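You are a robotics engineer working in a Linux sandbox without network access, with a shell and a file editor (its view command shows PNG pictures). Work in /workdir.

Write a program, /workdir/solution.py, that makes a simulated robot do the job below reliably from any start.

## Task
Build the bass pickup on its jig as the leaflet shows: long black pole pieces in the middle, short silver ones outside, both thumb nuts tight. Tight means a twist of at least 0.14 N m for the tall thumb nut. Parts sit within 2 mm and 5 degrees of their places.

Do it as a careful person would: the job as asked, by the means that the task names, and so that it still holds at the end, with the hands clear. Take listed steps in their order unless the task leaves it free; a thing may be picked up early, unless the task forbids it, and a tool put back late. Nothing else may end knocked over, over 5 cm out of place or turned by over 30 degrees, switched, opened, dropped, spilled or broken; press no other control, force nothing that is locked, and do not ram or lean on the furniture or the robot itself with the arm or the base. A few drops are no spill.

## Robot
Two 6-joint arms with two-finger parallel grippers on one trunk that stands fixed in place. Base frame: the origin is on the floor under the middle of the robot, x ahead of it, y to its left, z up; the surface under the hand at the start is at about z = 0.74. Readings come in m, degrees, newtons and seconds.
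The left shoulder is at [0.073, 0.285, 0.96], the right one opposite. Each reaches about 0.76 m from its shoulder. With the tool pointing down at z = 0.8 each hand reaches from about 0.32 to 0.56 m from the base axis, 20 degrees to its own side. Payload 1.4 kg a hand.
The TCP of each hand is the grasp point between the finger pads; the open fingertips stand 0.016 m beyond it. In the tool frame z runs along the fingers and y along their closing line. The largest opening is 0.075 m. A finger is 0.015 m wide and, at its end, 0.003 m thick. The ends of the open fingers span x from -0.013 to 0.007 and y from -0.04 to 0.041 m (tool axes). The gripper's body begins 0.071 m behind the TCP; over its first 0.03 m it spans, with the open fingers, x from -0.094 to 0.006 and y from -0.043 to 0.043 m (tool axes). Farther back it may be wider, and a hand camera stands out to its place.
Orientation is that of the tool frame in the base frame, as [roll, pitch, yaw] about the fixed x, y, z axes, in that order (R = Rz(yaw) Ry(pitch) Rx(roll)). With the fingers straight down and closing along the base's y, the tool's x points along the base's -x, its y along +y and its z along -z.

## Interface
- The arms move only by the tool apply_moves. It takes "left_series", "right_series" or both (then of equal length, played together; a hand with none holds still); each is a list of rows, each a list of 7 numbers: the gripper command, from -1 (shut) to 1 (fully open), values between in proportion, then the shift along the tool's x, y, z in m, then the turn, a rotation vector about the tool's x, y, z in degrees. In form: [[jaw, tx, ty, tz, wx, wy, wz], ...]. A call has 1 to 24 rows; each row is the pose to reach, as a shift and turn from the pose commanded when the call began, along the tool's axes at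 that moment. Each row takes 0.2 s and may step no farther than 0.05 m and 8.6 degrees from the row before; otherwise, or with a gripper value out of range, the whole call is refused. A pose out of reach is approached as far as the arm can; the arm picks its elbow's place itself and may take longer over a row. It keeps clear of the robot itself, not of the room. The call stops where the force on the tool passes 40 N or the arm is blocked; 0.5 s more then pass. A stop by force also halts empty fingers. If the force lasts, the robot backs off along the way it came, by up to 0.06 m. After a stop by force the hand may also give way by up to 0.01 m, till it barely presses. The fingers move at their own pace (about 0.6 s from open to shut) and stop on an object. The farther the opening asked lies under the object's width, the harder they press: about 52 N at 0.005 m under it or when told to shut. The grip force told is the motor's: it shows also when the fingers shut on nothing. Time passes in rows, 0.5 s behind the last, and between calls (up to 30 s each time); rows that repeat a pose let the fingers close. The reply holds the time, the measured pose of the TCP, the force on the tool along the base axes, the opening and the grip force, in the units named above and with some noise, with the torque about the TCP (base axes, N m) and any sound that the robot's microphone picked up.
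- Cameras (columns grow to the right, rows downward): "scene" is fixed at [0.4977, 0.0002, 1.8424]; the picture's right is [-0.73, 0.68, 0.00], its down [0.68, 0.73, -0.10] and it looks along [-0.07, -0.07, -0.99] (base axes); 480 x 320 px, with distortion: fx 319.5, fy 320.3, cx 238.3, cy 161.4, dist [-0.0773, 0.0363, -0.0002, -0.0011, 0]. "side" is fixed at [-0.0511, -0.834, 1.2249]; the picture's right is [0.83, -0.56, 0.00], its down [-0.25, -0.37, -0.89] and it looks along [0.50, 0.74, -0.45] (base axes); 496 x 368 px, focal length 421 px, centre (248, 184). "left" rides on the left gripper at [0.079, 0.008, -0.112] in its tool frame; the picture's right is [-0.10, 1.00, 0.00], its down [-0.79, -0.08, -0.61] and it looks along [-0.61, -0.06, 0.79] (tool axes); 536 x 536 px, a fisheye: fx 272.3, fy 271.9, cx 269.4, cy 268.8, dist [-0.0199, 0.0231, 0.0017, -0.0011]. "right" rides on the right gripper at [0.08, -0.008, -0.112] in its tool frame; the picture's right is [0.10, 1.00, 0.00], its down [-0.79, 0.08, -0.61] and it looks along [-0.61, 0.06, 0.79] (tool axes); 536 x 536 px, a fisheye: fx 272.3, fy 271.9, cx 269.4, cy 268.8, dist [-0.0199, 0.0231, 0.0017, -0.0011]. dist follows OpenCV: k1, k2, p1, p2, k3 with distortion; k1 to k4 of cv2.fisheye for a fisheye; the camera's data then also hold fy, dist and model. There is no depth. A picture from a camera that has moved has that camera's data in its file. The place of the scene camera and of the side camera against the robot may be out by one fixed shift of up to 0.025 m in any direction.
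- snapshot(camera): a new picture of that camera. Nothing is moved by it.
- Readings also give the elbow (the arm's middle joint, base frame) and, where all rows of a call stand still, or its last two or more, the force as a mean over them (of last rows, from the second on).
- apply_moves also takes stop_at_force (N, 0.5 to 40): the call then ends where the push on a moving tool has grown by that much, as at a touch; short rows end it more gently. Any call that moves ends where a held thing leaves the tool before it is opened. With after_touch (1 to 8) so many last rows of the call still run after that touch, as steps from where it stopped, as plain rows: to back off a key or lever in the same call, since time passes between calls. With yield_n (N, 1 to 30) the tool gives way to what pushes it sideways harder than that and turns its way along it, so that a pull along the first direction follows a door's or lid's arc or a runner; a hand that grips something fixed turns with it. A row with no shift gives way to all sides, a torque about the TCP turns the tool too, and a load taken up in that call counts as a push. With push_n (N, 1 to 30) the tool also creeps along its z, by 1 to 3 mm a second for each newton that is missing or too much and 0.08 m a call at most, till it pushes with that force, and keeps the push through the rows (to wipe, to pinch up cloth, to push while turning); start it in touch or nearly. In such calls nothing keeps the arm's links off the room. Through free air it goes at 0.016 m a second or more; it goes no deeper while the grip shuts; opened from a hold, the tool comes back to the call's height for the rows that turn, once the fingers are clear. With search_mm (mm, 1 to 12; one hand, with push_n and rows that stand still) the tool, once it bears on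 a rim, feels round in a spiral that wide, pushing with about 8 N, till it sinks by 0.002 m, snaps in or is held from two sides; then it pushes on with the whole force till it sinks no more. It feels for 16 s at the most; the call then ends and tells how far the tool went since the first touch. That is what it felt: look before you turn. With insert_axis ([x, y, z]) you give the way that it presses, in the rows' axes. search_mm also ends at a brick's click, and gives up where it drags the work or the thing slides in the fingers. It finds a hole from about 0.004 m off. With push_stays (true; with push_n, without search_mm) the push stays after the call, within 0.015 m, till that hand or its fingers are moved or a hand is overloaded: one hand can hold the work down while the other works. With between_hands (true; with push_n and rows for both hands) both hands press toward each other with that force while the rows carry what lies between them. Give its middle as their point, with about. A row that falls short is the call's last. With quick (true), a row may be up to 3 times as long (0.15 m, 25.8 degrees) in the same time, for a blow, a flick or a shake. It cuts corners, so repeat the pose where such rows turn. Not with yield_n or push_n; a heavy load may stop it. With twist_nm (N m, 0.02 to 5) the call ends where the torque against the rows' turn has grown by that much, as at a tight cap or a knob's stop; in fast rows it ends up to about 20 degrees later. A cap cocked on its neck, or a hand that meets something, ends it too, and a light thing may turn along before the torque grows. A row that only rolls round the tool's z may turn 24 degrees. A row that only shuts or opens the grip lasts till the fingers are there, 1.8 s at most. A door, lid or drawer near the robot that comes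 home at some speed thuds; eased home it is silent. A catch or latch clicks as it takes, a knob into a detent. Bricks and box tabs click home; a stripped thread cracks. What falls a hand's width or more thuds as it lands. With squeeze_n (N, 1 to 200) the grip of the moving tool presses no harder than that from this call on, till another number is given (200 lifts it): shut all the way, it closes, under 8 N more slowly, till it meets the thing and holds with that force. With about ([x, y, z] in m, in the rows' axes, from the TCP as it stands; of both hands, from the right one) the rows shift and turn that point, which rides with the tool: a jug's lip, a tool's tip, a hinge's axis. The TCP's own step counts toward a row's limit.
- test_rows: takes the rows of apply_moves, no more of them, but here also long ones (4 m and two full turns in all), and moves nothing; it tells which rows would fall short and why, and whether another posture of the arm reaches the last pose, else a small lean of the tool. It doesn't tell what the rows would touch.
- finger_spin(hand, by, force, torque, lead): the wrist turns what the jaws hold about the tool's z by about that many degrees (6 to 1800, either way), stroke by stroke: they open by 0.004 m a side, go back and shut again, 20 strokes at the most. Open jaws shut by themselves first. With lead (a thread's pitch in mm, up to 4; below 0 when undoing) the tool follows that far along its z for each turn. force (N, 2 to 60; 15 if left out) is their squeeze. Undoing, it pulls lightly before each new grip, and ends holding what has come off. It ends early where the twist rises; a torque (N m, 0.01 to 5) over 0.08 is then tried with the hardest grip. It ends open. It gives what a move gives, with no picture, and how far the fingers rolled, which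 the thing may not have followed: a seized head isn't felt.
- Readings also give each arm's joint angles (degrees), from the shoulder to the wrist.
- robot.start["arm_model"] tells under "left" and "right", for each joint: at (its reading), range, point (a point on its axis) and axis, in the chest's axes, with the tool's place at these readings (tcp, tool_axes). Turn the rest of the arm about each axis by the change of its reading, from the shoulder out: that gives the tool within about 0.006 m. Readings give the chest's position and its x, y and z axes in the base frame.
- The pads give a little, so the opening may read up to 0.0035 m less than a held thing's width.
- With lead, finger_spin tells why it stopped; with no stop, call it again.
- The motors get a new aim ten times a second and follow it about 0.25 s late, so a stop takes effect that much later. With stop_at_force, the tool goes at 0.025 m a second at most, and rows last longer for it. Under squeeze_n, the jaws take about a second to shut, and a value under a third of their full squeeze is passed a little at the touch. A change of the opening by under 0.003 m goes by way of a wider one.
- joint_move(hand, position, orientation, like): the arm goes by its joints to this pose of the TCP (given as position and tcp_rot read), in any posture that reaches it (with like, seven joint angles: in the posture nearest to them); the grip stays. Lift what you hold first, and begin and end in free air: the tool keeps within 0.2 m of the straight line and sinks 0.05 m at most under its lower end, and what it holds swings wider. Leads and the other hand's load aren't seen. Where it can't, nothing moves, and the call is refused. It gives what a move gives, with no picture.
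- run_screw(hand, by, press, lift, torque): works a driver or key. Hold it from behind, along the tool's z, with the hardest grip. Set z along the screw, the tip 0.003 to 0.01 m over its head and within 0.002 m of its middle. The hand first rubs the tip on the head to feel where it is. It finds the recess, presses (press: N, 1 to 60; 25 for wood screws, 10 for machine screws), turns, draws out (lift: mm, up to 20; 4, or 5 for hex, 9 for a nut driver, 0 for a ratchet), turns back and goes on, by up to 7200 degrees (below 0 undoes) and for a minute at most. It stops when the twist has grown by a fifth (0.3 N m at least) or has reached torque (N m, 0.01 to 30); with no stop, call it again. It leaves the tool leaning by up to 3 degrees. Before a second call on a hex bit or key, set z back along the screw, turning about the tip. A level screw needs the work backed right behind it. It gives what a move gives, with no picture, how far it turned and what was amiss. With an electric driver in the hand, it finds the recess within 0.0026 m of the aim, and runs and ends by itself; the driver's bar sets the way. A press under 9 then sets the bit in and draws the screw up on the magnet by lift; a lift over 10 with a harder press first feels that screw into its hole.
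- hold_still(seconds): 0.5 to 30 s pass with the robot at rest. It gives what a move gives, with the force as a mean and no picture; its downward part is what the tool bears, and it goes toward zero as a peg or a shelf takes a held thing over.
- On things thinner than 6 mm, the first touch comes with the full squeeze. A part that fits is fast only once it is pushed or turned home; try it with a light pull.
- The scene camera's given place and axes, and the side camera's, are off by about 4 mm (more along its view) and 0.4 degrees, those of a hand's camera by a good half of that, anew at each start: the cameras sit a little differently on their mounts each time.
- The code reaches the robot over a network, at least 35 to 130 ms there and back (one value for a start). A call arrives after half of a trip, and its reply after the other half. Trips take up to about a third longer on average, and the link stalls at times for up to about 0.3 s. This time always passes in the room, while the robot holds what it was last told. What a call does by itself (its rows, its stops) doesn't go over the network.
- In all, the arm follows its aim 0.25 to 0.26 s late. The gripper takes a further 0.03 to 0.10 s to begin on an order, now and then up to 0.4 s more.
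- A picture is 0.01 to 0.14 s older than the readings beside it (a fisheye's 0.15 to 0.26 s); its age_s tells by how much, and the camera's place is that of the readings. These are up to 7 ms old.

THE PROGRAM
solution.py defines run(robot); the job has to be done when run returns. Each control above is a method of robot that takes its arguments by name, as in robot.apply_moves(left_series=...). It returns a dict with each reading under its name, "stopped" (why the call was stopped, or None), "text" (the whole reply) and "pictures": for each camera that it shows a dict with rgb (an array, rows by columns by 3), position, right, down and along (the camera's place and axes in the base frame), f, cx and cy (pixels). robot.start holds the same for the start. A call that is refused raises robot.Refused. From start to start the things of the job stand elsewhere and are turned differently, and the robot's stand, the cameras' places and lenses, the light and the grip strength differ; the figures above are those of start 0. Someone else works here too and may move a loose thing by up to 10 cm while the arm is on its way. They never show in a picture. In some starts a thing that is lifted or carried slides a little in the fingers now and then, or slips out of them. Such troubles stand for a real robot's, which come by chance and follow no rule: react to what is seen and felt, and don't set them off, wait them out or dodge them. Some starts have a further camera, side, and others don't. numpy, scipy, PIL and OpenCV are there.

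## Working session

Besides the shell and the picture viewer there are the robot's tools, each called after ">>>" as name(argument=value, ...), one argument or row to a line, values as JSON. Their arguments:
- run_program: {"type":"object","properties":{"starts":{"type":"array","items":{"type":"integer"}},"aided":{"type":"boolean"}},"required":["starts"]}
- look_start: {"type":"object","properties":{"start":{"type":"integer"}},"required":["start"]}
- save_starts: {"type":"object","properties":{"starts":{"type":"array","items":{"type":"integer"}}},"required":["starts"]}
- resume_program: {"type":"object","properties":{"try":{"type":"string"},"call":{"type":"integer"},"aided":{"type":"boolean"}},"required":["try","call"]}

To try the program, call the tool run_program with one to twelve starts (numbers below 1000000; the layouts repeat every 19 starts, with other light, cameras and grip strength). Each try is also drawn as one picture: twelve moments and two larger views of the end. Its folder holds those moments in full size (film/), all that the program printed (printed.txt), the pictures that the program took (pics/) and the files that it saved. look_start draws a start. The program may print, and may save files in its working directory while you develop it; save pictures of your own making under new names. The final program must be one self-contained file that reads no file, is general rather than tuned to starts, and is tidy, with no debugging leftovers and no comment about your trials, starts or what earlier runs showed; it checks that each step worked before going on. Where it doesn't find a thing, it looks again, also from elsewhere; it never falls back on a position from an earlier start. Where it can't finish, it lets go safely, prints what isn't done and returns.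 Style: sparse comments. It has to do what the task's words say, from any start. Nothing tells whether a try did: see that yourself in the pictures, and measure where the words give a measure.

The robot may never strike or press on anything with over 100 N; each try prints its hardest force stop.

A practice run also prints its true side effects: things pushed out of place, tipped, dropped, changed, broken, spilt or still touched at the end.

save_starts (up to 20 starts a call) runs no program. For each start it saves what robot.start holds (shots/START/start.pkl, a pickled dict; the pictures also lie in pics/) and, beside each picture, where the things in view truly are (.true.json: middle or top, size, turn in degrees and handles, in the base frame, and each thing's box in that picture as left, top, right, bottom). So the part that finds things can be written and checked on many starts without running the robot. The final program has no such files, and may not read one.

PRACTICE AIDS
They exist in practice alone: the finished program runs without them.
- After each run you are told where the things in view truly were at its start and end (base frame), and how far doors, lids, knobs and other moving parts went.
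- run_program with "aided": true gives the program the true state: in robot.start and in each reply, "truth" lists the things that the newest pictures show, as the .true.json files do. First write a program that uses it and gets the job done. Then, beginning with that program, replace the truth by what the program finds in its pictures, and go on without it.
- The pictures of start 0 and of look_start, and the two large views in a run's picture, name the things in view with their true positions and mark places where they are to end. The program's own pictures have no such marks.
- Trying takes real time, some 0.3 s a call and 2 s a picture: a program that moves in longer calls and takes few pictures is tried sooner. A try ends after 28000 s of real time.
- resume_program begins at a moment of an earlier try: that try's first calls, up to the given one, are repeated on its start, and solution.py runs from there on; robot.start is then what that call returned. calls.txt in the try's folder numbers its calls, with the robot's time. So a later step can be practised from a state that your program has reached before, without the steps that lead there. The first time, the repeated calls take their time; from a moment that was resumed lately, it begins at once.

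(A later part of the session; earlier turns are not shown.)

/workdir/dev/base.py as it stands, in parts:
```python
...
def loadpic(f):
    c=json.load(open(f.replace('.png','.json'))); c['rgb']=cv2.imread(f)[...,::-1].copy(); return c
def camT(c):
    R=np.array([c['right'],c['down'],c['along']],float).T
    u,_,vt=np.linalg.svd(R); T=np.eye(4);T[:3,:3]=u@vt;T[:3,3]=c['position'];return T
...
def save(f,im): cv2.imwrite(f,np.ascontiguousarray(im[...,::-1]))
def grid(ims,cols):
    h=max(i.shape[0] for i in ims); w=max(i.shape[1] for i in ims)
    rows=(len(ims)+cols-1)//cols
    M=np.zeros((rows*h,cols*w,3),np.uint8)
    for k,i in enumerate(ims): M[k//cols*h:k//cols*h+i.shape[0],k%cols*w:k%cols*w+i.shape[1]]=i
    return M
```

View /workdir/v/a.png

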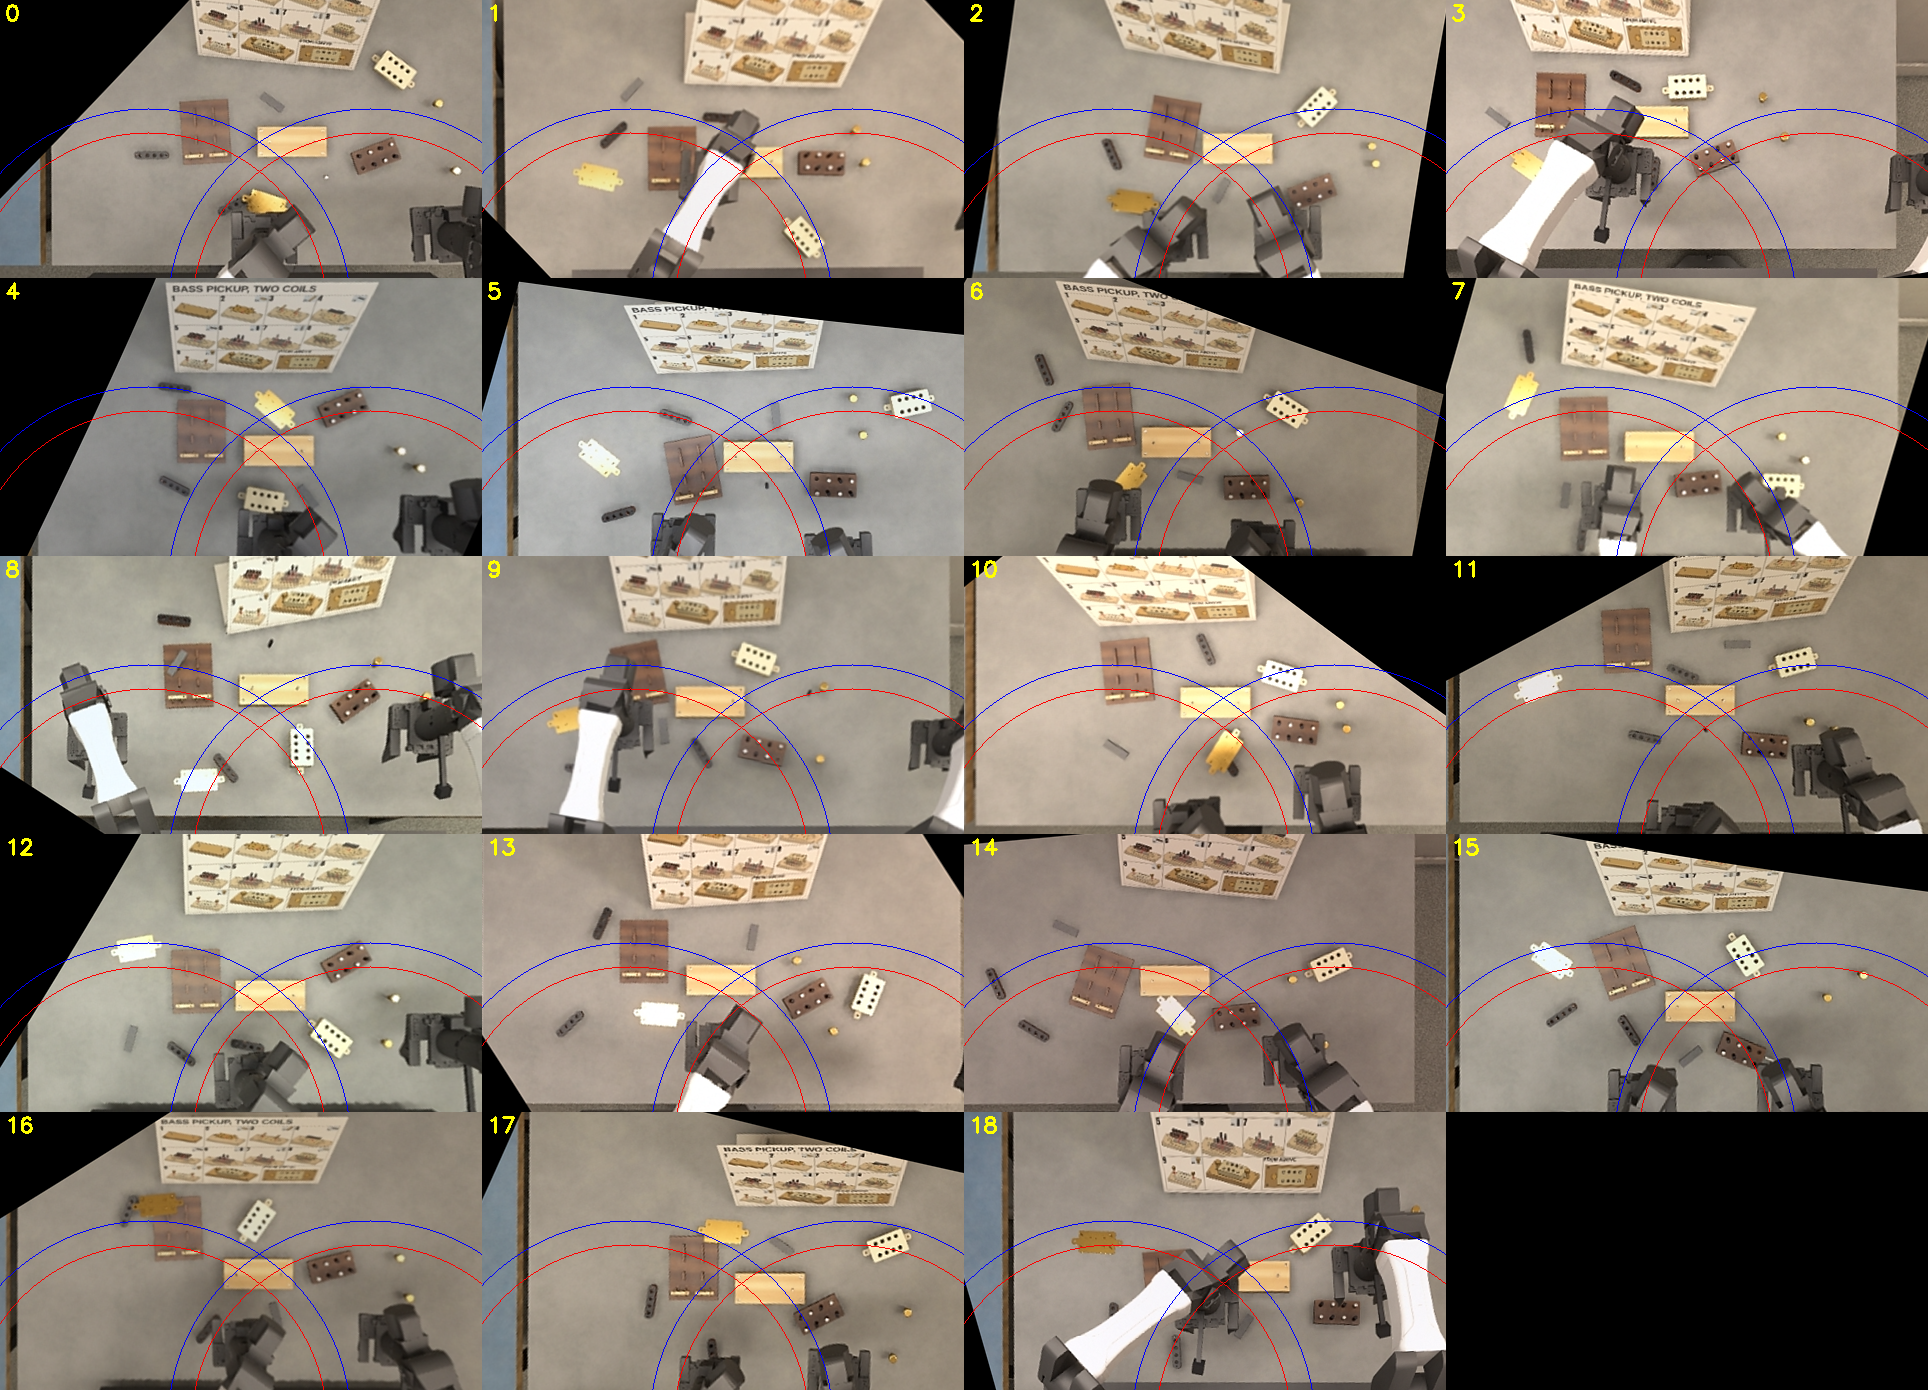

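```bash
cd /workdir; cat > dev/lib0.py <<'E'
import numpy as np, pickle, time, cv2
from scipy.spatial.transform import Rotation as Rot
np.set_printoptions(precision=4,suppress=True,linewidth=160)
SIDE={'left':-1,'right':1}
R0=np.array([[0,0,1.],[0,1,0],[-1,0,0]])
QLO=np.array([-148,-88,2,-88,2,-118.]);QHI=np.array([173,118,175,88,178,118.])
def rot(ax,d): return Rot.from_euler(ax,d,degrees=True).as_matrix()
def mk(R=None,p=(0,0,0)):
    T=np.eye(4)
    if R is not None:T[:3,:3]=R
    T[:3,3]=p;return T
def inv(T): return mk(T[:3,:3].T,-T[:3,:3].T@T[:3,3])
def ik(h,T):
    s=SIDE[h];R=T[:3,:3]
    W=T[:3,3]-R@[-0.044*-1,0,0.1663]-[0.06,-0.3*s,0.96]
    a=np.degrees(np.arctan2(W[1],W[0]))
    f,ps,ro=Rot.from_matrix(rot('z',-a)@R@R0.T).as_euler('YZX',degrees=True)
    x=np.hypot(W[0],W[1])-0.02-0.074*np.cos(np.radians(f));z=W[2]+0.074*np.sin(np.radians(f))
    d=np.hypot(x,z);l1,l2=0.264,np.hypot(.245,.06)
    if d>l1+l2-1e-4: return None
    q2=90-np.degrees(np.arctan2(z,x)+np.arccos((l1*l1+d*d-l2*l2)/(2*l1*d)))
    q4=180-np.degrees(np.arccos((l1*l1+l2*l2-d*d)/(2*l1*l2)))+13.761
    return np.array([s*a,q2,q4,f-(q2+q4-90),90-s*ps,s*ro])
def margin(h,T):
    q=ik(h,T)
    if q is None: return -99
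    return min((q-QLO).min(),(QHI-q).min(),q[2]-25)
def pose(r,h): return mk(Rot.from_euler('xyz',r[h+'_tcp_rot'],degrees=True).as_matrix(),r[h+'_position'])
def down(yaw,pitch=0,roll=0):
    return rot('z',yaw)@rot('y',-pitch)@np.diag([-1.,1,-1])@rot('z',roll)
class Bot:
    def __init__(s,robot):
        s.robot=robot;s.r=robot.start;s.log=[];s.jaw={'left':1,'right':1}
        s.cmd={h:pose(s.r,h) for h in SIDE}
        s.log.append(('start',robot.start))
    def go(s,h,T,jaw=None,step=0.03,turn=7,hold=0,**kw):
        if jaw is not None:s.jaw[h]=jaw
        if margin(h,T)<0: print('UNREACH',h,T[:3,3],ik(h,T))
        D=inv(s.cmd[h])@T;d=D[:3,3];w=Rot.from_matrix(D[:3,:3]).as_rotvec(degrees=True)
        n=int(max(np.linalg.norm(d)/step,np.linalg.norm(w)/turn))+1
        if n+hold>24:
            s.go(h,s.cmd[h]@mk(Rot.from_rotvec(w/2,degrees=True).as_matrix(),d/2),None,step,turn,**kw);return s.go(h,T,None,step,turn,hold,**kw)
        rows=[[float(x) for x in[s.jaw[h],*(d*min(i+1,n)/n),*(w*min(i+1,n)/n)]] for i in range(n+hold)]
        r=s.r=s.robot.apply_moves(**{h+'_series':rows},**kw)
        s.cmd[h]=T
        ex=[l for l in r['text'].split('\n') if not l.startswith(('left_','right_','chest','time_s','left joints','right joints'))]
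        M=pose(r,h);E=inv(T)@M
        print('go',h,r['time_s'],T[:3,3],'err',(M[:3,3]-T[:3,3])*1000,Rot.from_matrix(M[:3,:3]@T[:3,:3].T).as_rotvec(degrees=True).round(1),'F',r[h+'_force'],r[h+'_gripper_width'],r['stopped'],ex)
        if r['stopped'] or any('reach' in l for l in ex): s.cmd[h]=M
        s.log.append(('go',h,T,r))
        return r
    def snap(s,c,tag=''):
        r=s.robot.snapshot(camera=c);s.log.append(('snap',c,tag,r,s.r));return r['pictures'][c]
    def dump(s): pickle.dump(s.log,open('log.pkl','wb'))
def camlook(h,target,dist,R,up=0.):
    """tool pose with orientation R that has target at dist on a ray of the camera"""
    c=np.array([0.079,-0.008*SIDE[h],-0.112]);a=np.radians(37.5-up)
    return mk(R,np.array(target)-R@(c+dist*np.array([-np.sin(a),0,np.cos(a)])))
E
cat > dev/e1.py <<'E'
def run(robot):
    b=Bot(robot)
    b.go('left',mk(down(0),[0.3,0.35,0.97]))
    b.go('right',mk(down(20,10),[0.42,-0.2,0.95]))
    for y in(-0.16,-0.05,0.06):
        for z,x in((0.80,0.745),(0.88,0.79),(0.96,0.83)):
            T=mk(down(15,35),[x-0.11,y,z+0.085])
            b.go('right',T);b.snap('right')
    b.dump()
E
cat > dev/o2.py <<'E'
from base import *
from lib0 import *
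d=pickle.load(open('../shots/0/start.pkl','rb'))
for h in SIDE: print(ik(h,pose(d,h)),d[h+'_joint angles'])
# leaflet corners by triangulation
def ray(c,uv):
    K=np.array([[c['f'],0,c['cx']],[0,c.get('fy',c['f']),c['cy']],[0,0,1]])
    p=cv2.undistortPoints(np.array([[uv]],float),K,np.array(c.get('dist',[0]*5),float))[0,0]
    T=camT(c);v=T[:3,:3]@[*p,1];return T[:3,3],v/np.linalg.norm(v)
def tri(rs):
    A=sum(np.eye(3)-np.outer(v,v) for o,v in rs);b=sum((np.eye(3)-np.outer(v,v))@o for o,v in rs);return np.linalg.solve(A,b)
P=d['pictures']
for a,b in(((428,548),(1122,560)),((203,641),(1310,213)),((648,850),(840,402))):
    print(tri([ray(P['scene'],np.array(a)/3),ray(P['side'],np.array(b)/3)]))
for y in(-0.16,-0.05,0.06):
    for z,x in((0.80,0.745),(0.88,0.79),(0.96,0.83)):
        print(ik('right',mk(down(15,35),[x-0.11,y,z+0.085])))
E
cd dev; python3 o2.py
```

```text
[49.4078 28.0836 66.1222 85.3407 89.6072 49.1093] [49.4, 28.1, 0.0, 66.1, 85.4, 89.6, 49.1]
[ -9.4932   0.313   94.2015  85.2256  89.7501 -10.1932] [-9.5, 0.3, 0.0, 94.2, 85.2, 89.8, -10.2]
[ 0.7112 -0.2514  0.7567]
[ 0.8576 -0.2644  1.019 ]
[0.7517 0.1663 0.7575]
[13.5374 55.5907 48.6474 40.7707 89.1611 -1.1982]
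None
None
None
None
None
None
None
None
```

```bash
cd /workdir; cat > dev/e1.py <<'E'
def run(robot):
    b=Bot(robot)
    b.go('left',mk(down(0),[0.3,0.35,0.97]))
    b.go('right',mk(down(20,10),[0.42,-0.2,0.95]))
    for h,ys in(('right',(-0.2,-0.1)),('left',(0.1,0.0))):
        for y in ys:
            for z,x in((0.80,0.745),(0.88,0.785),(0.95,0.82)):
                x+=y*0.09
                for dist in np.arange(0.13,0.3,0.01):
                    T=camlook(h,[x,y,z],dist,down(15*SIDE[h],50),22)
                    n=np.array([-.88,0.09,.47])
                    if margin(h,T)>3 and n@(T[:3,3]-[x,y,z])>0.045:break
                print(dist)
                b.go(h,T);b.snap(h)
        b.go(h,mk(down(0),[0.3,-0.35*SIDE[h],0.97]))
    b.dump()
E
cat dev/lib0.py dev/e1.py > solution.py
```

```text
(no output)
```

>>> run_program(
  starts=[0],
  aided=true,
)

```text
start 0: the program ran to its end; ended at 34 s after 28 calls; force stops 0; side effects: none; picture: runs/004_start0/film.png
truly, at the start (base frame, m): pickup base plate middle [0.33, -0.014, 0.757], turned 71.0 degrees; ferrite bar middle [0.607, -0.028, 0.743], turned -126.0 degrees; maple spacer middle [0.462, 0.18, 0.757], turned 3.0 degrees; pickup coil middle [0.328, 0.077, 0.746], turned -64.0 degrees; maple spacer middle [0.466, 0.116, 0.757], turned 3.0 degrees; pickup coil middle [0.464, 0.296, 0.746], turned -90.0 degrees; short pole piece middle [0.405, -0.171, 0.752], turned -15.0 degrees; long pole piece middle [0.44, -0.298, 0.759], turned -69.0 degrees; long pole piece middle [0.461, -0.354, 0.759], turned -69.0 degrees; short pole piece middle [0.45, -0.326, 0.757], turned -69.0 degrees; short pole piece middle [0.472, -0.286, 0.757], turned -69.0 degrees; long pole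 piece middle [0.461, -0.258, 0.759], turned -69.0 degrees; long pole piece middle [0.482, -0.314, 0.759], turned -69.0 degrees; short pole piece middle [0.493, -0.342, 0.757], turned -69.0 degrees; pickup shell middle [0.69, -0.354, 0.751], turned 54.0 degrees; tall thumb nut middle [0.423, -0.515, 0.754], turned -147.0 degrees
truly, at the end (base frame, m): pickup base plate middle [0.33, -0.014, 0.757], turned 71.0 degrees; ferrite bar middle [0.607, -0.028, 0.743], turned -126.0 degrees; maple spacer middle [0.462, 0.18, 0.757], turned 3.0 degrees; pickup coil middle [0.328, 0.077, 0.746], turned -64.0 degrees; maple spacer middle [0.466, 0.116, 0.757], turned 3.0 degrees; pickup coil middle [0.464, 0.296, 0.746], turned -90.0 degrees; short pole piece middle [0.405, -0.171, 0.752], turned -15.0 degrees; long pole piece middle [0.44, -0.298, 0.759], turned -69.0 degrees; long pole piece middle [0.461, -0.354, 0.759], turned -69.0 degrees; short pole piece middle [0.45, -0.326, 0.757], turned -69.0 degrees; short pole piece middle [0.472, -0.286, 0.757], turned -69.0 degrees; long pole piece middle [0.461, -0.258, 0.759], turned -69.0 degrees; long pole piece middle [0.482, -0.314, 0.759], turned -69.0 degrees; short pole piece middle [0.493, -0.342, 0.757], turned -69.0 degrees; pickup shell middle [0.69, -0.354, 0.751], turned 54.0 degrees; tall thumb nut middle [0.423, -0.515, 0.754], turned -147.0 degrees
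, -1.4] 0.0752 None []
0.29000000000000015
UNREACH right [ 0.677  -0.2252  1.0588] None
go right 11.2 [ 0.677  -0.2252  1.0588] err [ 12.2441   8.4233 -44.2863] [-0.1 -1.  -0.4] F [0.4, 0.5, 0.0] 0.0752 None ['right hand out of reach, approached as far as the arm can: row 3 (row 3: the arm is stretched; short by 0.027 m and 0.0 degrees)']
0.18000000000000005
go right 13.2 [ 0.7076 -0.0993  0.8632] err [-5.341  -3.3834 -5.1701] [0.1 1.1 0.7] F [-5.0, -2.5, 0.2] 0.0752 None []
0.2600000000000001
go right 14.8 [ 0.6773 -0.1182  0.9763] err [ -2.5246   2.6578 -23.2455] [-0.1  1.9  0.5] F [-0.5, 0.0, -1.9] 0.0752 None []
0.29000000000000015
UNREACH right [ 0.686  -0.1252  1.0588] None
go right 15.6 [ 0.686  -0.1252  1.0588] err [ -7.7559   8.2233 -55.5863] [ 1.  -1.7  0.3] F [-3.8, -0.6, -1.1] 0.0752 None ['right hand out of reach, approached as far as the arm can: row 1 (row 1: the arm is stretched; short by 0.01 m and 0.0 degrees)']
go right 19.4 [ 0.3  -0.35  0.97] err [ 3.9 -1.2  4. ] [-0.4  2.2  0.1] F [1.9, -0.1, 1.3] 0.0752 None []
0.20000000000000007
go left 23.4 [0.7081 0.104  0.8715] err [-3.5619  4.7731  0.2361] [-0.1  1.3  0.1] F [-3.7, 1.2, 1.2] 0.0749 None []
0.29000000000000015
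go left 25.1 [0.669  0.1252 0.9888] err [  0.5441  -2.0233 -12.3863] [0.1 0.9 0. ] F [2.8, -1.3, -0.1] 0.0749 None []
0.29000000000000015
UNREACH left [0.704  0.1252 1.0588] None
go left 26.0 [0.704  0.1252 1.0588] err [-31.3559  -2.4233 -58.0863] [-0.   0.1  0. ] F [-0.2, -0.9, -0.9] 0.0749 None ['left hand out of reach, approached as far as the arm can: row 1 (row 1: the arm is stretched; short by 0.013 m and 0.0 degrees)']
0.2400000000000001
go left 27.9 [0.6639 0.0134 0.8881] err [-1.8037  4.8525  5.6483] [ 0.1  0.4 -0.4] F [-3.0, 1.4, 0.7] 0.0749 None []
0.29000000000000015
UNREACH left [0.66   0.0252 0.9888] None
go left 29.1 [0.66   0.0252 0.9888] err [  0.6441  -4.1233 -33.6863] [-0.7 -1.3 -0.3] F [-0.8, 0.9, -1.0] 0.0749 None ['left hand out of reach, approached as far as the arm can: row 3 (row 3: the arm is stretched; short by 0.018 m and 0.0 degrees)']
0.29000000000000015
UNREACH left [0.695  0.0252 1.0588] None
go left 30.1 [0.695  0.0252 1.0588] err [ -35.5559   -3.3233 -103.8863] [-0.5 -1.  -0.3] F [-0.8, 1.5, -0.2] 0.0749 None ['left hand out of reach, approached as far as the arm can: row 1 (row 1: the arm is stretched; short by 0.026 m and 0.0 degrees)']
go left 34.2 [0.3  0.35 0.97] err [ 3.2 -1.3 -1.2] [-0.   0.1  0.7] F [0.1, 0.5, -0.4] 0.0749 None []
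```

```bash
cd /workdir/dev; cat > o3.py <<'E'
from base import *
fs=sorted(glob.glob('../runs/004_start0/pics/*.png'))[4:]
ims=[]
for f in fs:
    c=loadpic(f); ims.append(c['rgb'][::-1,::-1][200:536,:])
save('../v/a.png',grid(ims,3));print(fs)
E
python3 o3.py
```

```text
['../runs/004_start0/pics/005_right.png', '../runs/004_start0/pics/007_right.png', '../runs/004_start0/pics/010_right.png', '../runs/004_start0/pics/012_right.png', '../runs/004_start0/pics/014_right.png', '../runs/004_start0/pics/016_right.png', '../runs/004_start0/pics/020_left.png', '../runs/004_start0/pics/023_left.png', '../runs/004_start0/pics/025_left.png', '../runs/004_start0/pics/027_left.png', '../runs/004_start0/pics/029_left.png', '../runs/004_start0/pics/031_left.png']
```

View /workdir/v/a.png

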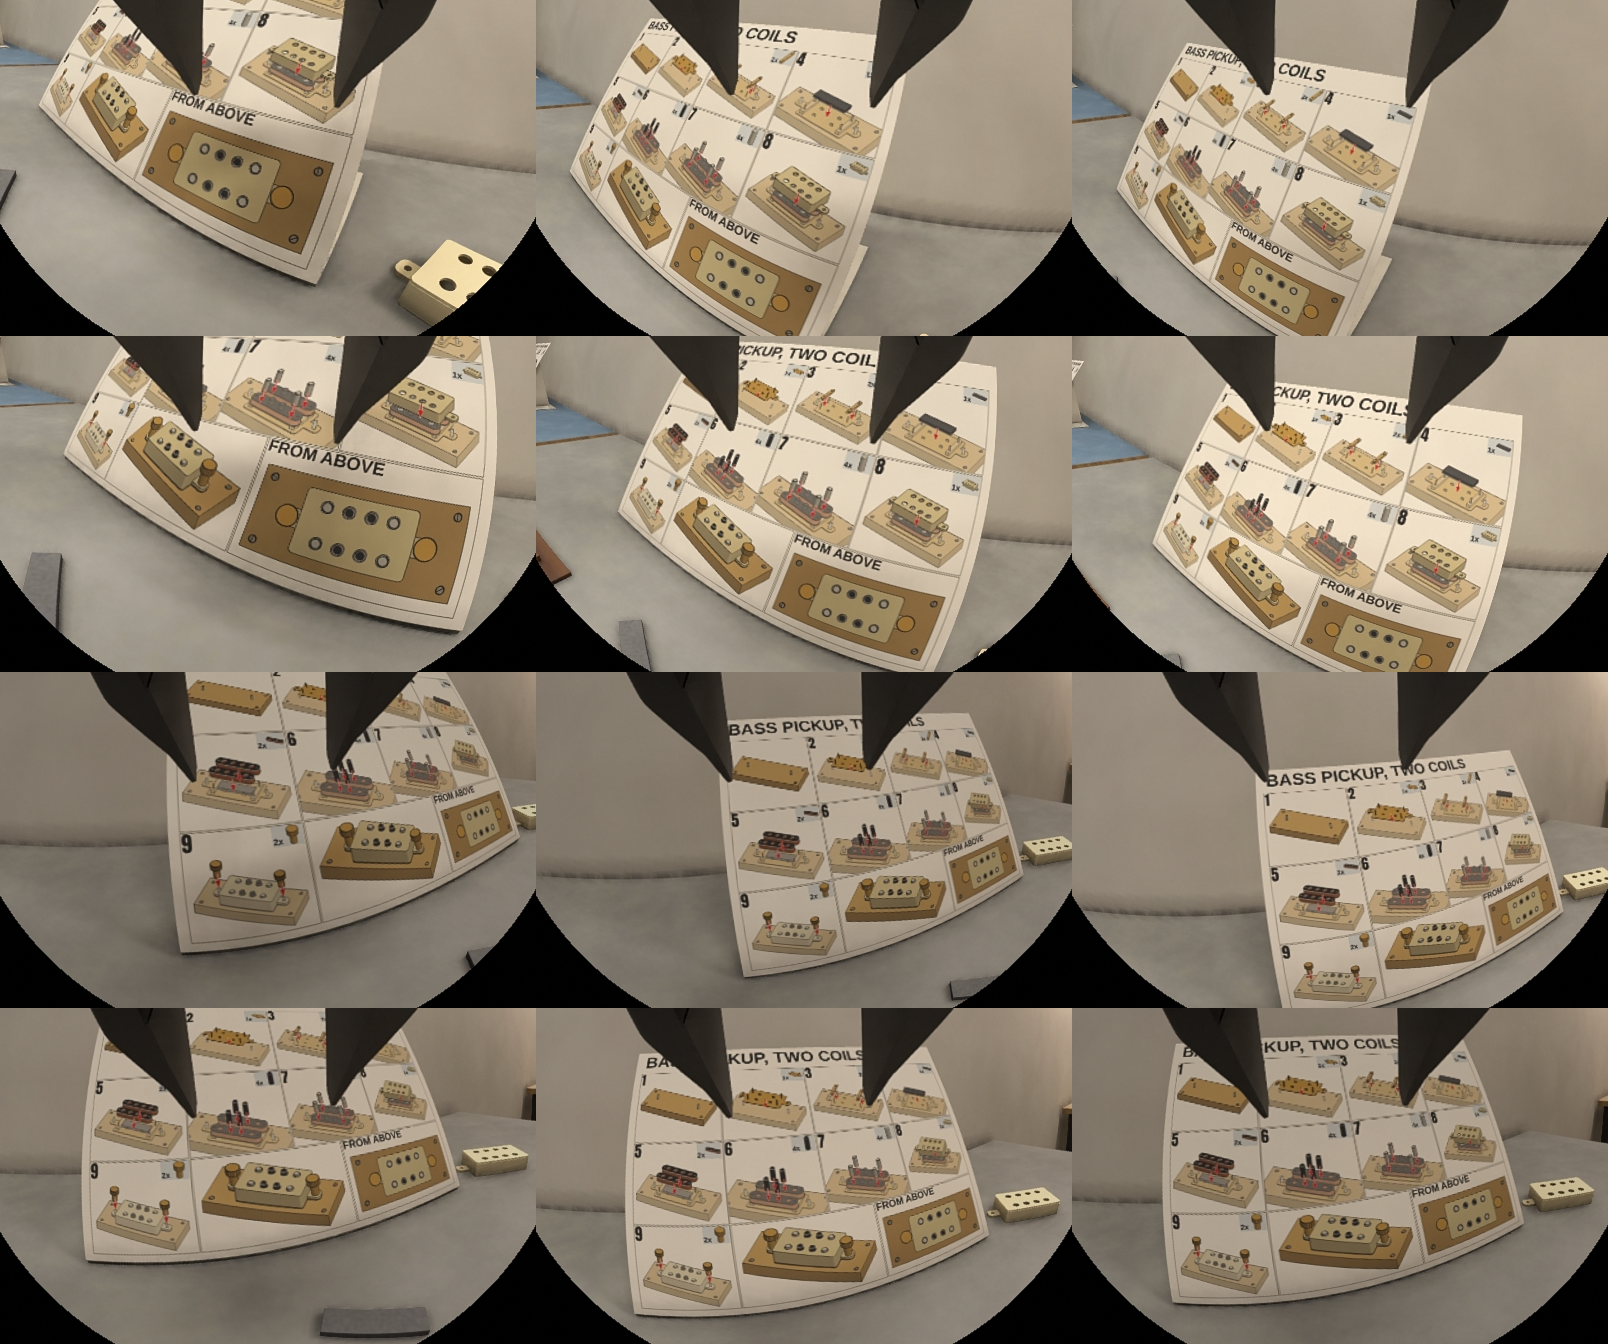

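```bash
cd /workdir/dev; cat > o3.py <<'E'
from base import *
def crop(f,x,y,w=110,h=75,k=5):
    c=loadpic('../runs/004_start0/pics/'+f); im=c['rgb'][::-1,::-1][200:536,:]
    im=im[max(0,y-h//2):y+h//2,max(0,x-w//2):x+w//2]
    return cv2.resize(im,None,fx=k,fy=k,interpolation=cv2.INTER_LANCZOS4)
save('../v/a.png',grid([crop('031_left.png',235,80),crop('014_right.png',295,80),crop('016_right.png',385,150),crop('020_left.png',238,115),crop('029_left.png',243,180),crop('012_right.png',285,70),crop('012_right.png',425,85),crop('020_left.png',250,220),crop('027_left.png',272,185,150,100,3.6)],3))
E
python3 o3.py
cat > e2.py <<'E'
def view(b,h,p,dist,yaw,pitch,up=15,tag=''):
    for pi in range(pitch,70,3):
        T=camlook(h,p,dist,down(yaw,pi),up)
        if margin(h,T)>4:break
    b.go(h,T);b.snap(h,tag)
def run(robot):
    b=Bot(robot)
    b.go('left',mk(down(0),[0.3,0.35,0.95]))
    h='right'
    b.go(h,mk(down(20,10),[0.42,-0.2,0.9]))
    J=[0.515,-0.085,0.76]
    for yaw,pitch in((0,0),(0,30),(0,50),(50,30),(-30,25)): view(b,h,J,0.18,yaw,pitch,tag='jig')
    for yaw,pitch in((20,0),(20,35),(70,30)): view(b,h,[0.47,-0.31,0.76],0.17,yaw,pitch,tag='rack')
    for yaw,pitch in((0,0),(0,50)): view(b,h,[0.423,-0.515,0.755],0.17,yaw,pitch,tag='nut')
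    for yaw,pitch in((-36,0),(-36,50),(20,40)): view(b,h,[0.69,-0.354,0.755],0.18,yaw,pitch,tag='shell')
    b.go(h,mk(down(0),[0.3,-0.35,0.95]))
    h='left'
    for yaw,pitch in((0,0),(0,35),(-60,30),(40,20)): view(b,h,[0.48,0.15,0.755],0.17,yaw,pitch,tag='tray')
    for yaw,pitch in((0,0),(0,45),(-70,20)): view(b,h,[0.464,0.296,0.75],0.17,yaw,pitch,tag='coil')
    for yaw,pitch in((-20,0),(-20,30),(-80,0),(-80,40),(-50,50)): view(b,h,[0.33,-0.014,0.76],0.18,yaw,pitch,tag='plate')
    b.go(h,mk(down(0),[0.3,0.3,0.9]))
    for j in(0,-.5,-.75,-1):
        b.go(h,b.cmd[h],jaw=j,hold=4);b.snap(h,'jaw')
    b.dump()
E
cat lib0.py e2.py > ../solution.py
```

```text
(no output)
```

View /workdir/v/a.png

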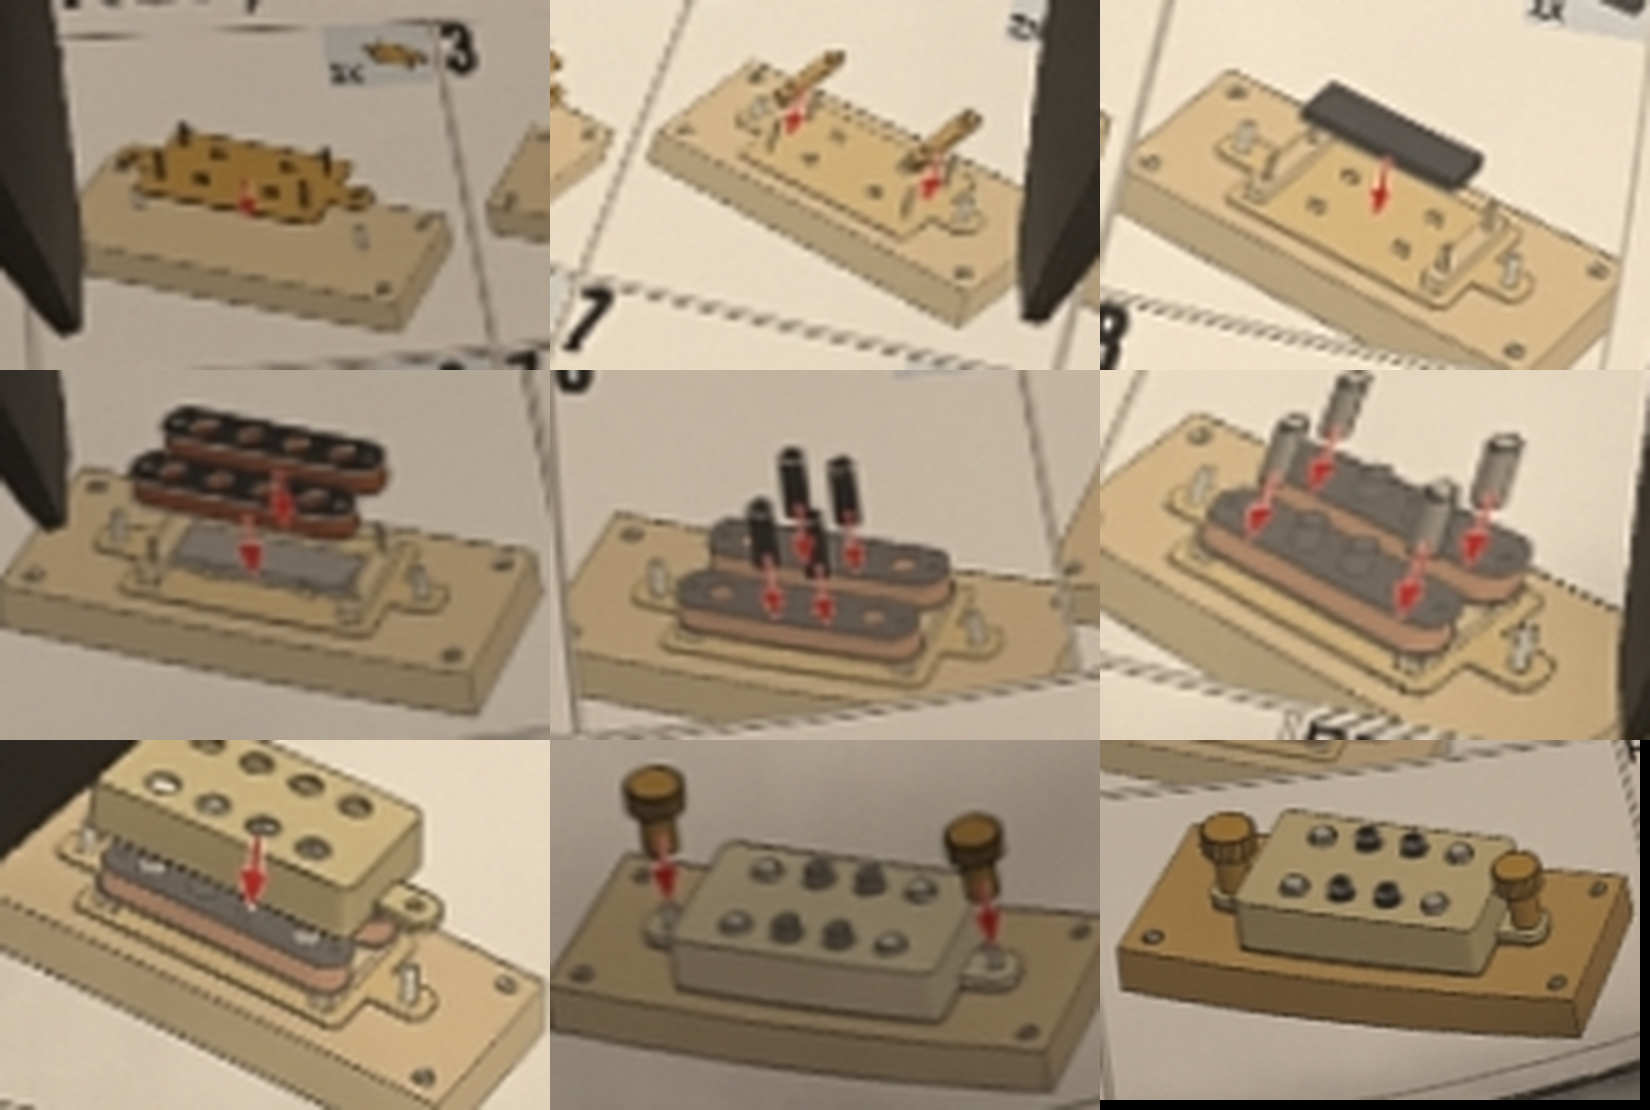

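>>> run_program(
  starts=[0],
  aided=true,
)

```text
start 0: the program ran to its end; ended at 77 s after 62 calls; force stops 0; side effects: none; picture: runs/005_start0/film.png
truly, at the start (base frame, m): pickup base plate middle [0.33, -0.014, 0.757], turned 71.0 degrees; ferrite bar middle [0.607, -0.028, 0.743], turned -126.0 degrees; maple spacer middle [0.462, 0.18, 0.757], turned 3.0 degrees; pickup coil middle [0.328, 0.077, 0.746], turned -64.0 degrees; maple spacer middle [0.466, 0.116, 0.757], turned 3.0 degrees; pickup coil middle [0.464, 0.296, 0.746], turned -90.0 degrees; short pole piece middle [0.405, -0.171, 0.752], turned -15.0 degrees; long pole piece middle [0.44, -0.298, 0.759], turned -69.0 degrees; long pole piece middle [0.461, -0.354, 0.759], turned -69.0 degrees; short pole piece middle [0.45, -0.326, 0.757], turned -69.0 degrees; short pole piece middle [0.472, -0.286, 0.757], turned -69.0 degrees; long pole piece middle [0.461, -0.258, 0.759], turned -69.0 degrees; long pole piece middle [0.482, -0.314, 0.759], turned -69.0 degrees; short pole piece middle [0.493, -0.342, 0.757], turned -69.0 degrees; pickup shell middle [0.69, -0.354, 0.751], turned 54.0 degrees; tall thumb nut middle [0.423, -0.515, 0.754], turned -147.0 degrees
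truly, at the end (base frame, m): pickup base plate middle [0.33, -0.014, 0.757], turned 71.0 degrees; ferrite bar middle [0.607, -0.028, 0.743], turned -126.0 degrees; maple spacer middle [0.462, 0.18, 0.757], turned 3.0 degrees; pickup coil middle [0.328, 0.077, 0.746], turned -64.0 degrees; maple spacer middle [0.466, 0.116, 0.757], turned 3.0 degrees; pickup coil middle [0.464, 0.296, 0.746], turned -90.0 degrees; short pole piece middle [0.405, -0.171, 0.752], turned -15.0 degrees; long pole piece middle [0.44, -0.298, 0.759], turned -69.0 degrees; long pole piece middle [0.461, -0.354, 0.759], turned -69.0 degrees; short pole piece middle [0.45, -0.326, 0.757], turned -69.0 degrees; short pole piece middle [0.472, -0.286, 0.757], turned -69.0 degrees; long pole piece middle [0.461, -0.258, 0.759], turned -69.0 degrees; long pole piece middle [0.482, -0.314, 0.759], turned -69.0 degrees; short pole piece middle [0.493, -0.342, 0.757], turned -69.0 degrees; pickup shell middle [0.69, -0.354, 0.751], turned 54.0 degrees; tall thumb nut middle [0.423, -0.515, 0.754], turned -147.0 degrees
o right 26.8 [ 0.3974 -0.507   0.7946] err [-1.4453  1.1    -6.2453] [-0.   1.1  0.2] F [1.9, -1.0, -0.9] 0.0752 None []
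go right 30.0 [ 0.6734 -0.3321  0.8036] err [ 1.2819 -2.736   6.4355] [ 0.1 -0.6  0.4] F [-4.9, -1.0, -0.3] 0.0752 None []
go right 31.1 [ 0.6663 -0.3269  0.7977] err [ -2.2124  -1.6986 -12.2523] [ 0.6  1.4 -0.3] F [2.9, 0.6, -0.6] 0.0752 None []
go right 33.6 [ 0.6617 -0.3558  0.8031] err [0.7509 0.8691 4.602 ] [-0.5 -0.4 -0.4] F [-4.7, 1.8, 0.9] 0.0752 None []
go right 37.1 [ 0.3  -0.35  0.95] err [3.  2.1 0.5] [ 0.4 -0.5  0.8] F [1.8, 0.1, -0.4] 0.0752 None []
go left 39.9 [0.4939 0.142  0.8001] err [-1.6438  1.9     3.3405] [-0.2 -0.2 -0. ] F [-5.4, 2.0, -0.5] 0.0749 None []
go left 41.8 [0.4656 0.142  0.7999] err [-0.977   1.5    -4.0084] [ 0.1  0.8 -0. ] F [2.1, -0.4, -1.3] 0.0749 None []
go left 44.3 [0.4678 0.1551 0.801 ] err [-1.5448 -0.0535  2.0054] [ 0.3 -0.4  0.3] F [-1.6, -0.4, 0.0] 0.0749 None []
go left 48.1 [0.4834 0.1424 0.8021] err [-0.774   0.8121  3.0888] [-0.4 -0.1 -0.1] F [-1.7, 2.0, 0.8] 0.0749 None []
go left 50.2 [0.4779 0.288  0.7951] err [-1.8438 -0.6     1.9405] [ 0.3 -0.6  0.1] F [-1.1, 0.4, 0.5] 0.0749 None []
go left 52.3 [0.442  0.288  0.7917] err [-0.7979  0.2    -3.1217] [-0.2  0.9 -0. ] F [1.6, 0.3, -1.1] 0.0749 None []
go left 55.2 [0.4557 0.2954 0.7971] err [-0.793   1.167   1.8888] [-0.4 -0.3  0.6] F [-2.8, -0.7, 0.5] 0.0749 None []
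go left 58.3 [ 0.3368 -0.025   0.8143] err [-0.6707  1.2778  2.8017] [-0.4  0.  -0.1] F [-1.7, 2.8, 0.1] 0.0749 None []
go left 60.0 [ 0.31   -0.0152  0.8121] err [-0.1852  1.1286 -2.8822] [ 0.7  0.9 -0.2] F [1.5, -1.4, 0.3] 0.0749 None []
go left 62.8 [ 0.3239 -0.0254  0.8143] err [1.0217 1.0525 3.4017] [-0.2 -0.4  0.3] F [-2.1, 4.1, -0.1] 0.0749 None []
go left 64.9 [0.3174 0.0114 0.8081] err [-0.7066 -0.6505 -2.998 ] [0.9 0.3 0.3] F [-0.5, -1.4, 0.3] 0.0749 None []
go left 66.6 [0.3013 0.0077 0.8027] err [ 0.785   0.2604 -0.3523] [ 0.2  0.1 -0.2] F [0.9, -1.1, 0.2] 0.0749 None []
go left 69.5 [0.3 0.3 0.9] err [-2.  -1.8 -1.7] [-0.3 -0.2 -0. ] F [-1.6, -0.1, -0.8] 0.0749 None []
go left 71.3 [0.3 0.3 0.9] err [-2.4 -1.4 -2.1] [-0.2 -0.   0.2] F [-1.3, -0.1, -1.0] 0.0378 None []
go left 73.2 [0.3 0.3 0.9] err [-2.1 -1.1 -1.9] [-0.3 -0.   0.2] F [-0.7, -0.5, -0.4] 0.019 None []
go left 75.1 [0.3 0.3 0.9] err [-2.  -0.8 -1.9] [-0.3 -0.   0.3] F [-0.6, -0.4, 0.1] 0.0101 None []
go left 76.8 [0.3 0.3 0.9] err [-2.1 -0.5 -1.8] [-0.3  0.  -0. ] F [-0.1, 0.6, 0.0] 0.0 None []
```

```bash
cd /workdir/dev; cat > o3.py <<'E'
from base import *
fs=sorted(glob.glob('../runs/005_start0/pics/*.png'))[4:]
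print([f[-13:] for f in fs])
def crop(f,x0=110,x1=430,y0=100,y1=300,k=2):
    im=loadpic(f)['rgb'][y0:y1,x0:x1]
    im=cv2.resize(im,None,fx=k,fy=k,interpolation=cv2.INTER_LANCZOS4);cv2.putText(im,f.split('/')[-1],(5,20),0,.6,(255,0,0),2);return im
save('../v/a.png',grid([crop(f) for f in fs[:13]],3))
save('../v/b.png',grid([crop(f) for f in fs[13:25]],3))
save('../v/c.png',grid([crop(f,0,536,150,450,1.5) for f in fs[25:]],2))
E
python3 o3.py
```

```text
['005_right.png', '007_right.png', '009_right.png', '012_right.png', '014_right.png', '017_right.png', '019_right.png', '021_right.png', '024_right.png', '026_right.png', '029_right.png', '031_right.png', '033_right.png', '/037_left.png', '/039_left.png', '/042_left.png', '/044_left.png', '/047_left.png', '/049_left.png', '/051_left.png', '/054_left.png', '/056_left.png', '/059_left.png', '/061_left.png', '/063_left.png', '/067_left.png', '/069_left.png', '/072_left.png', '/074_left.png']
```

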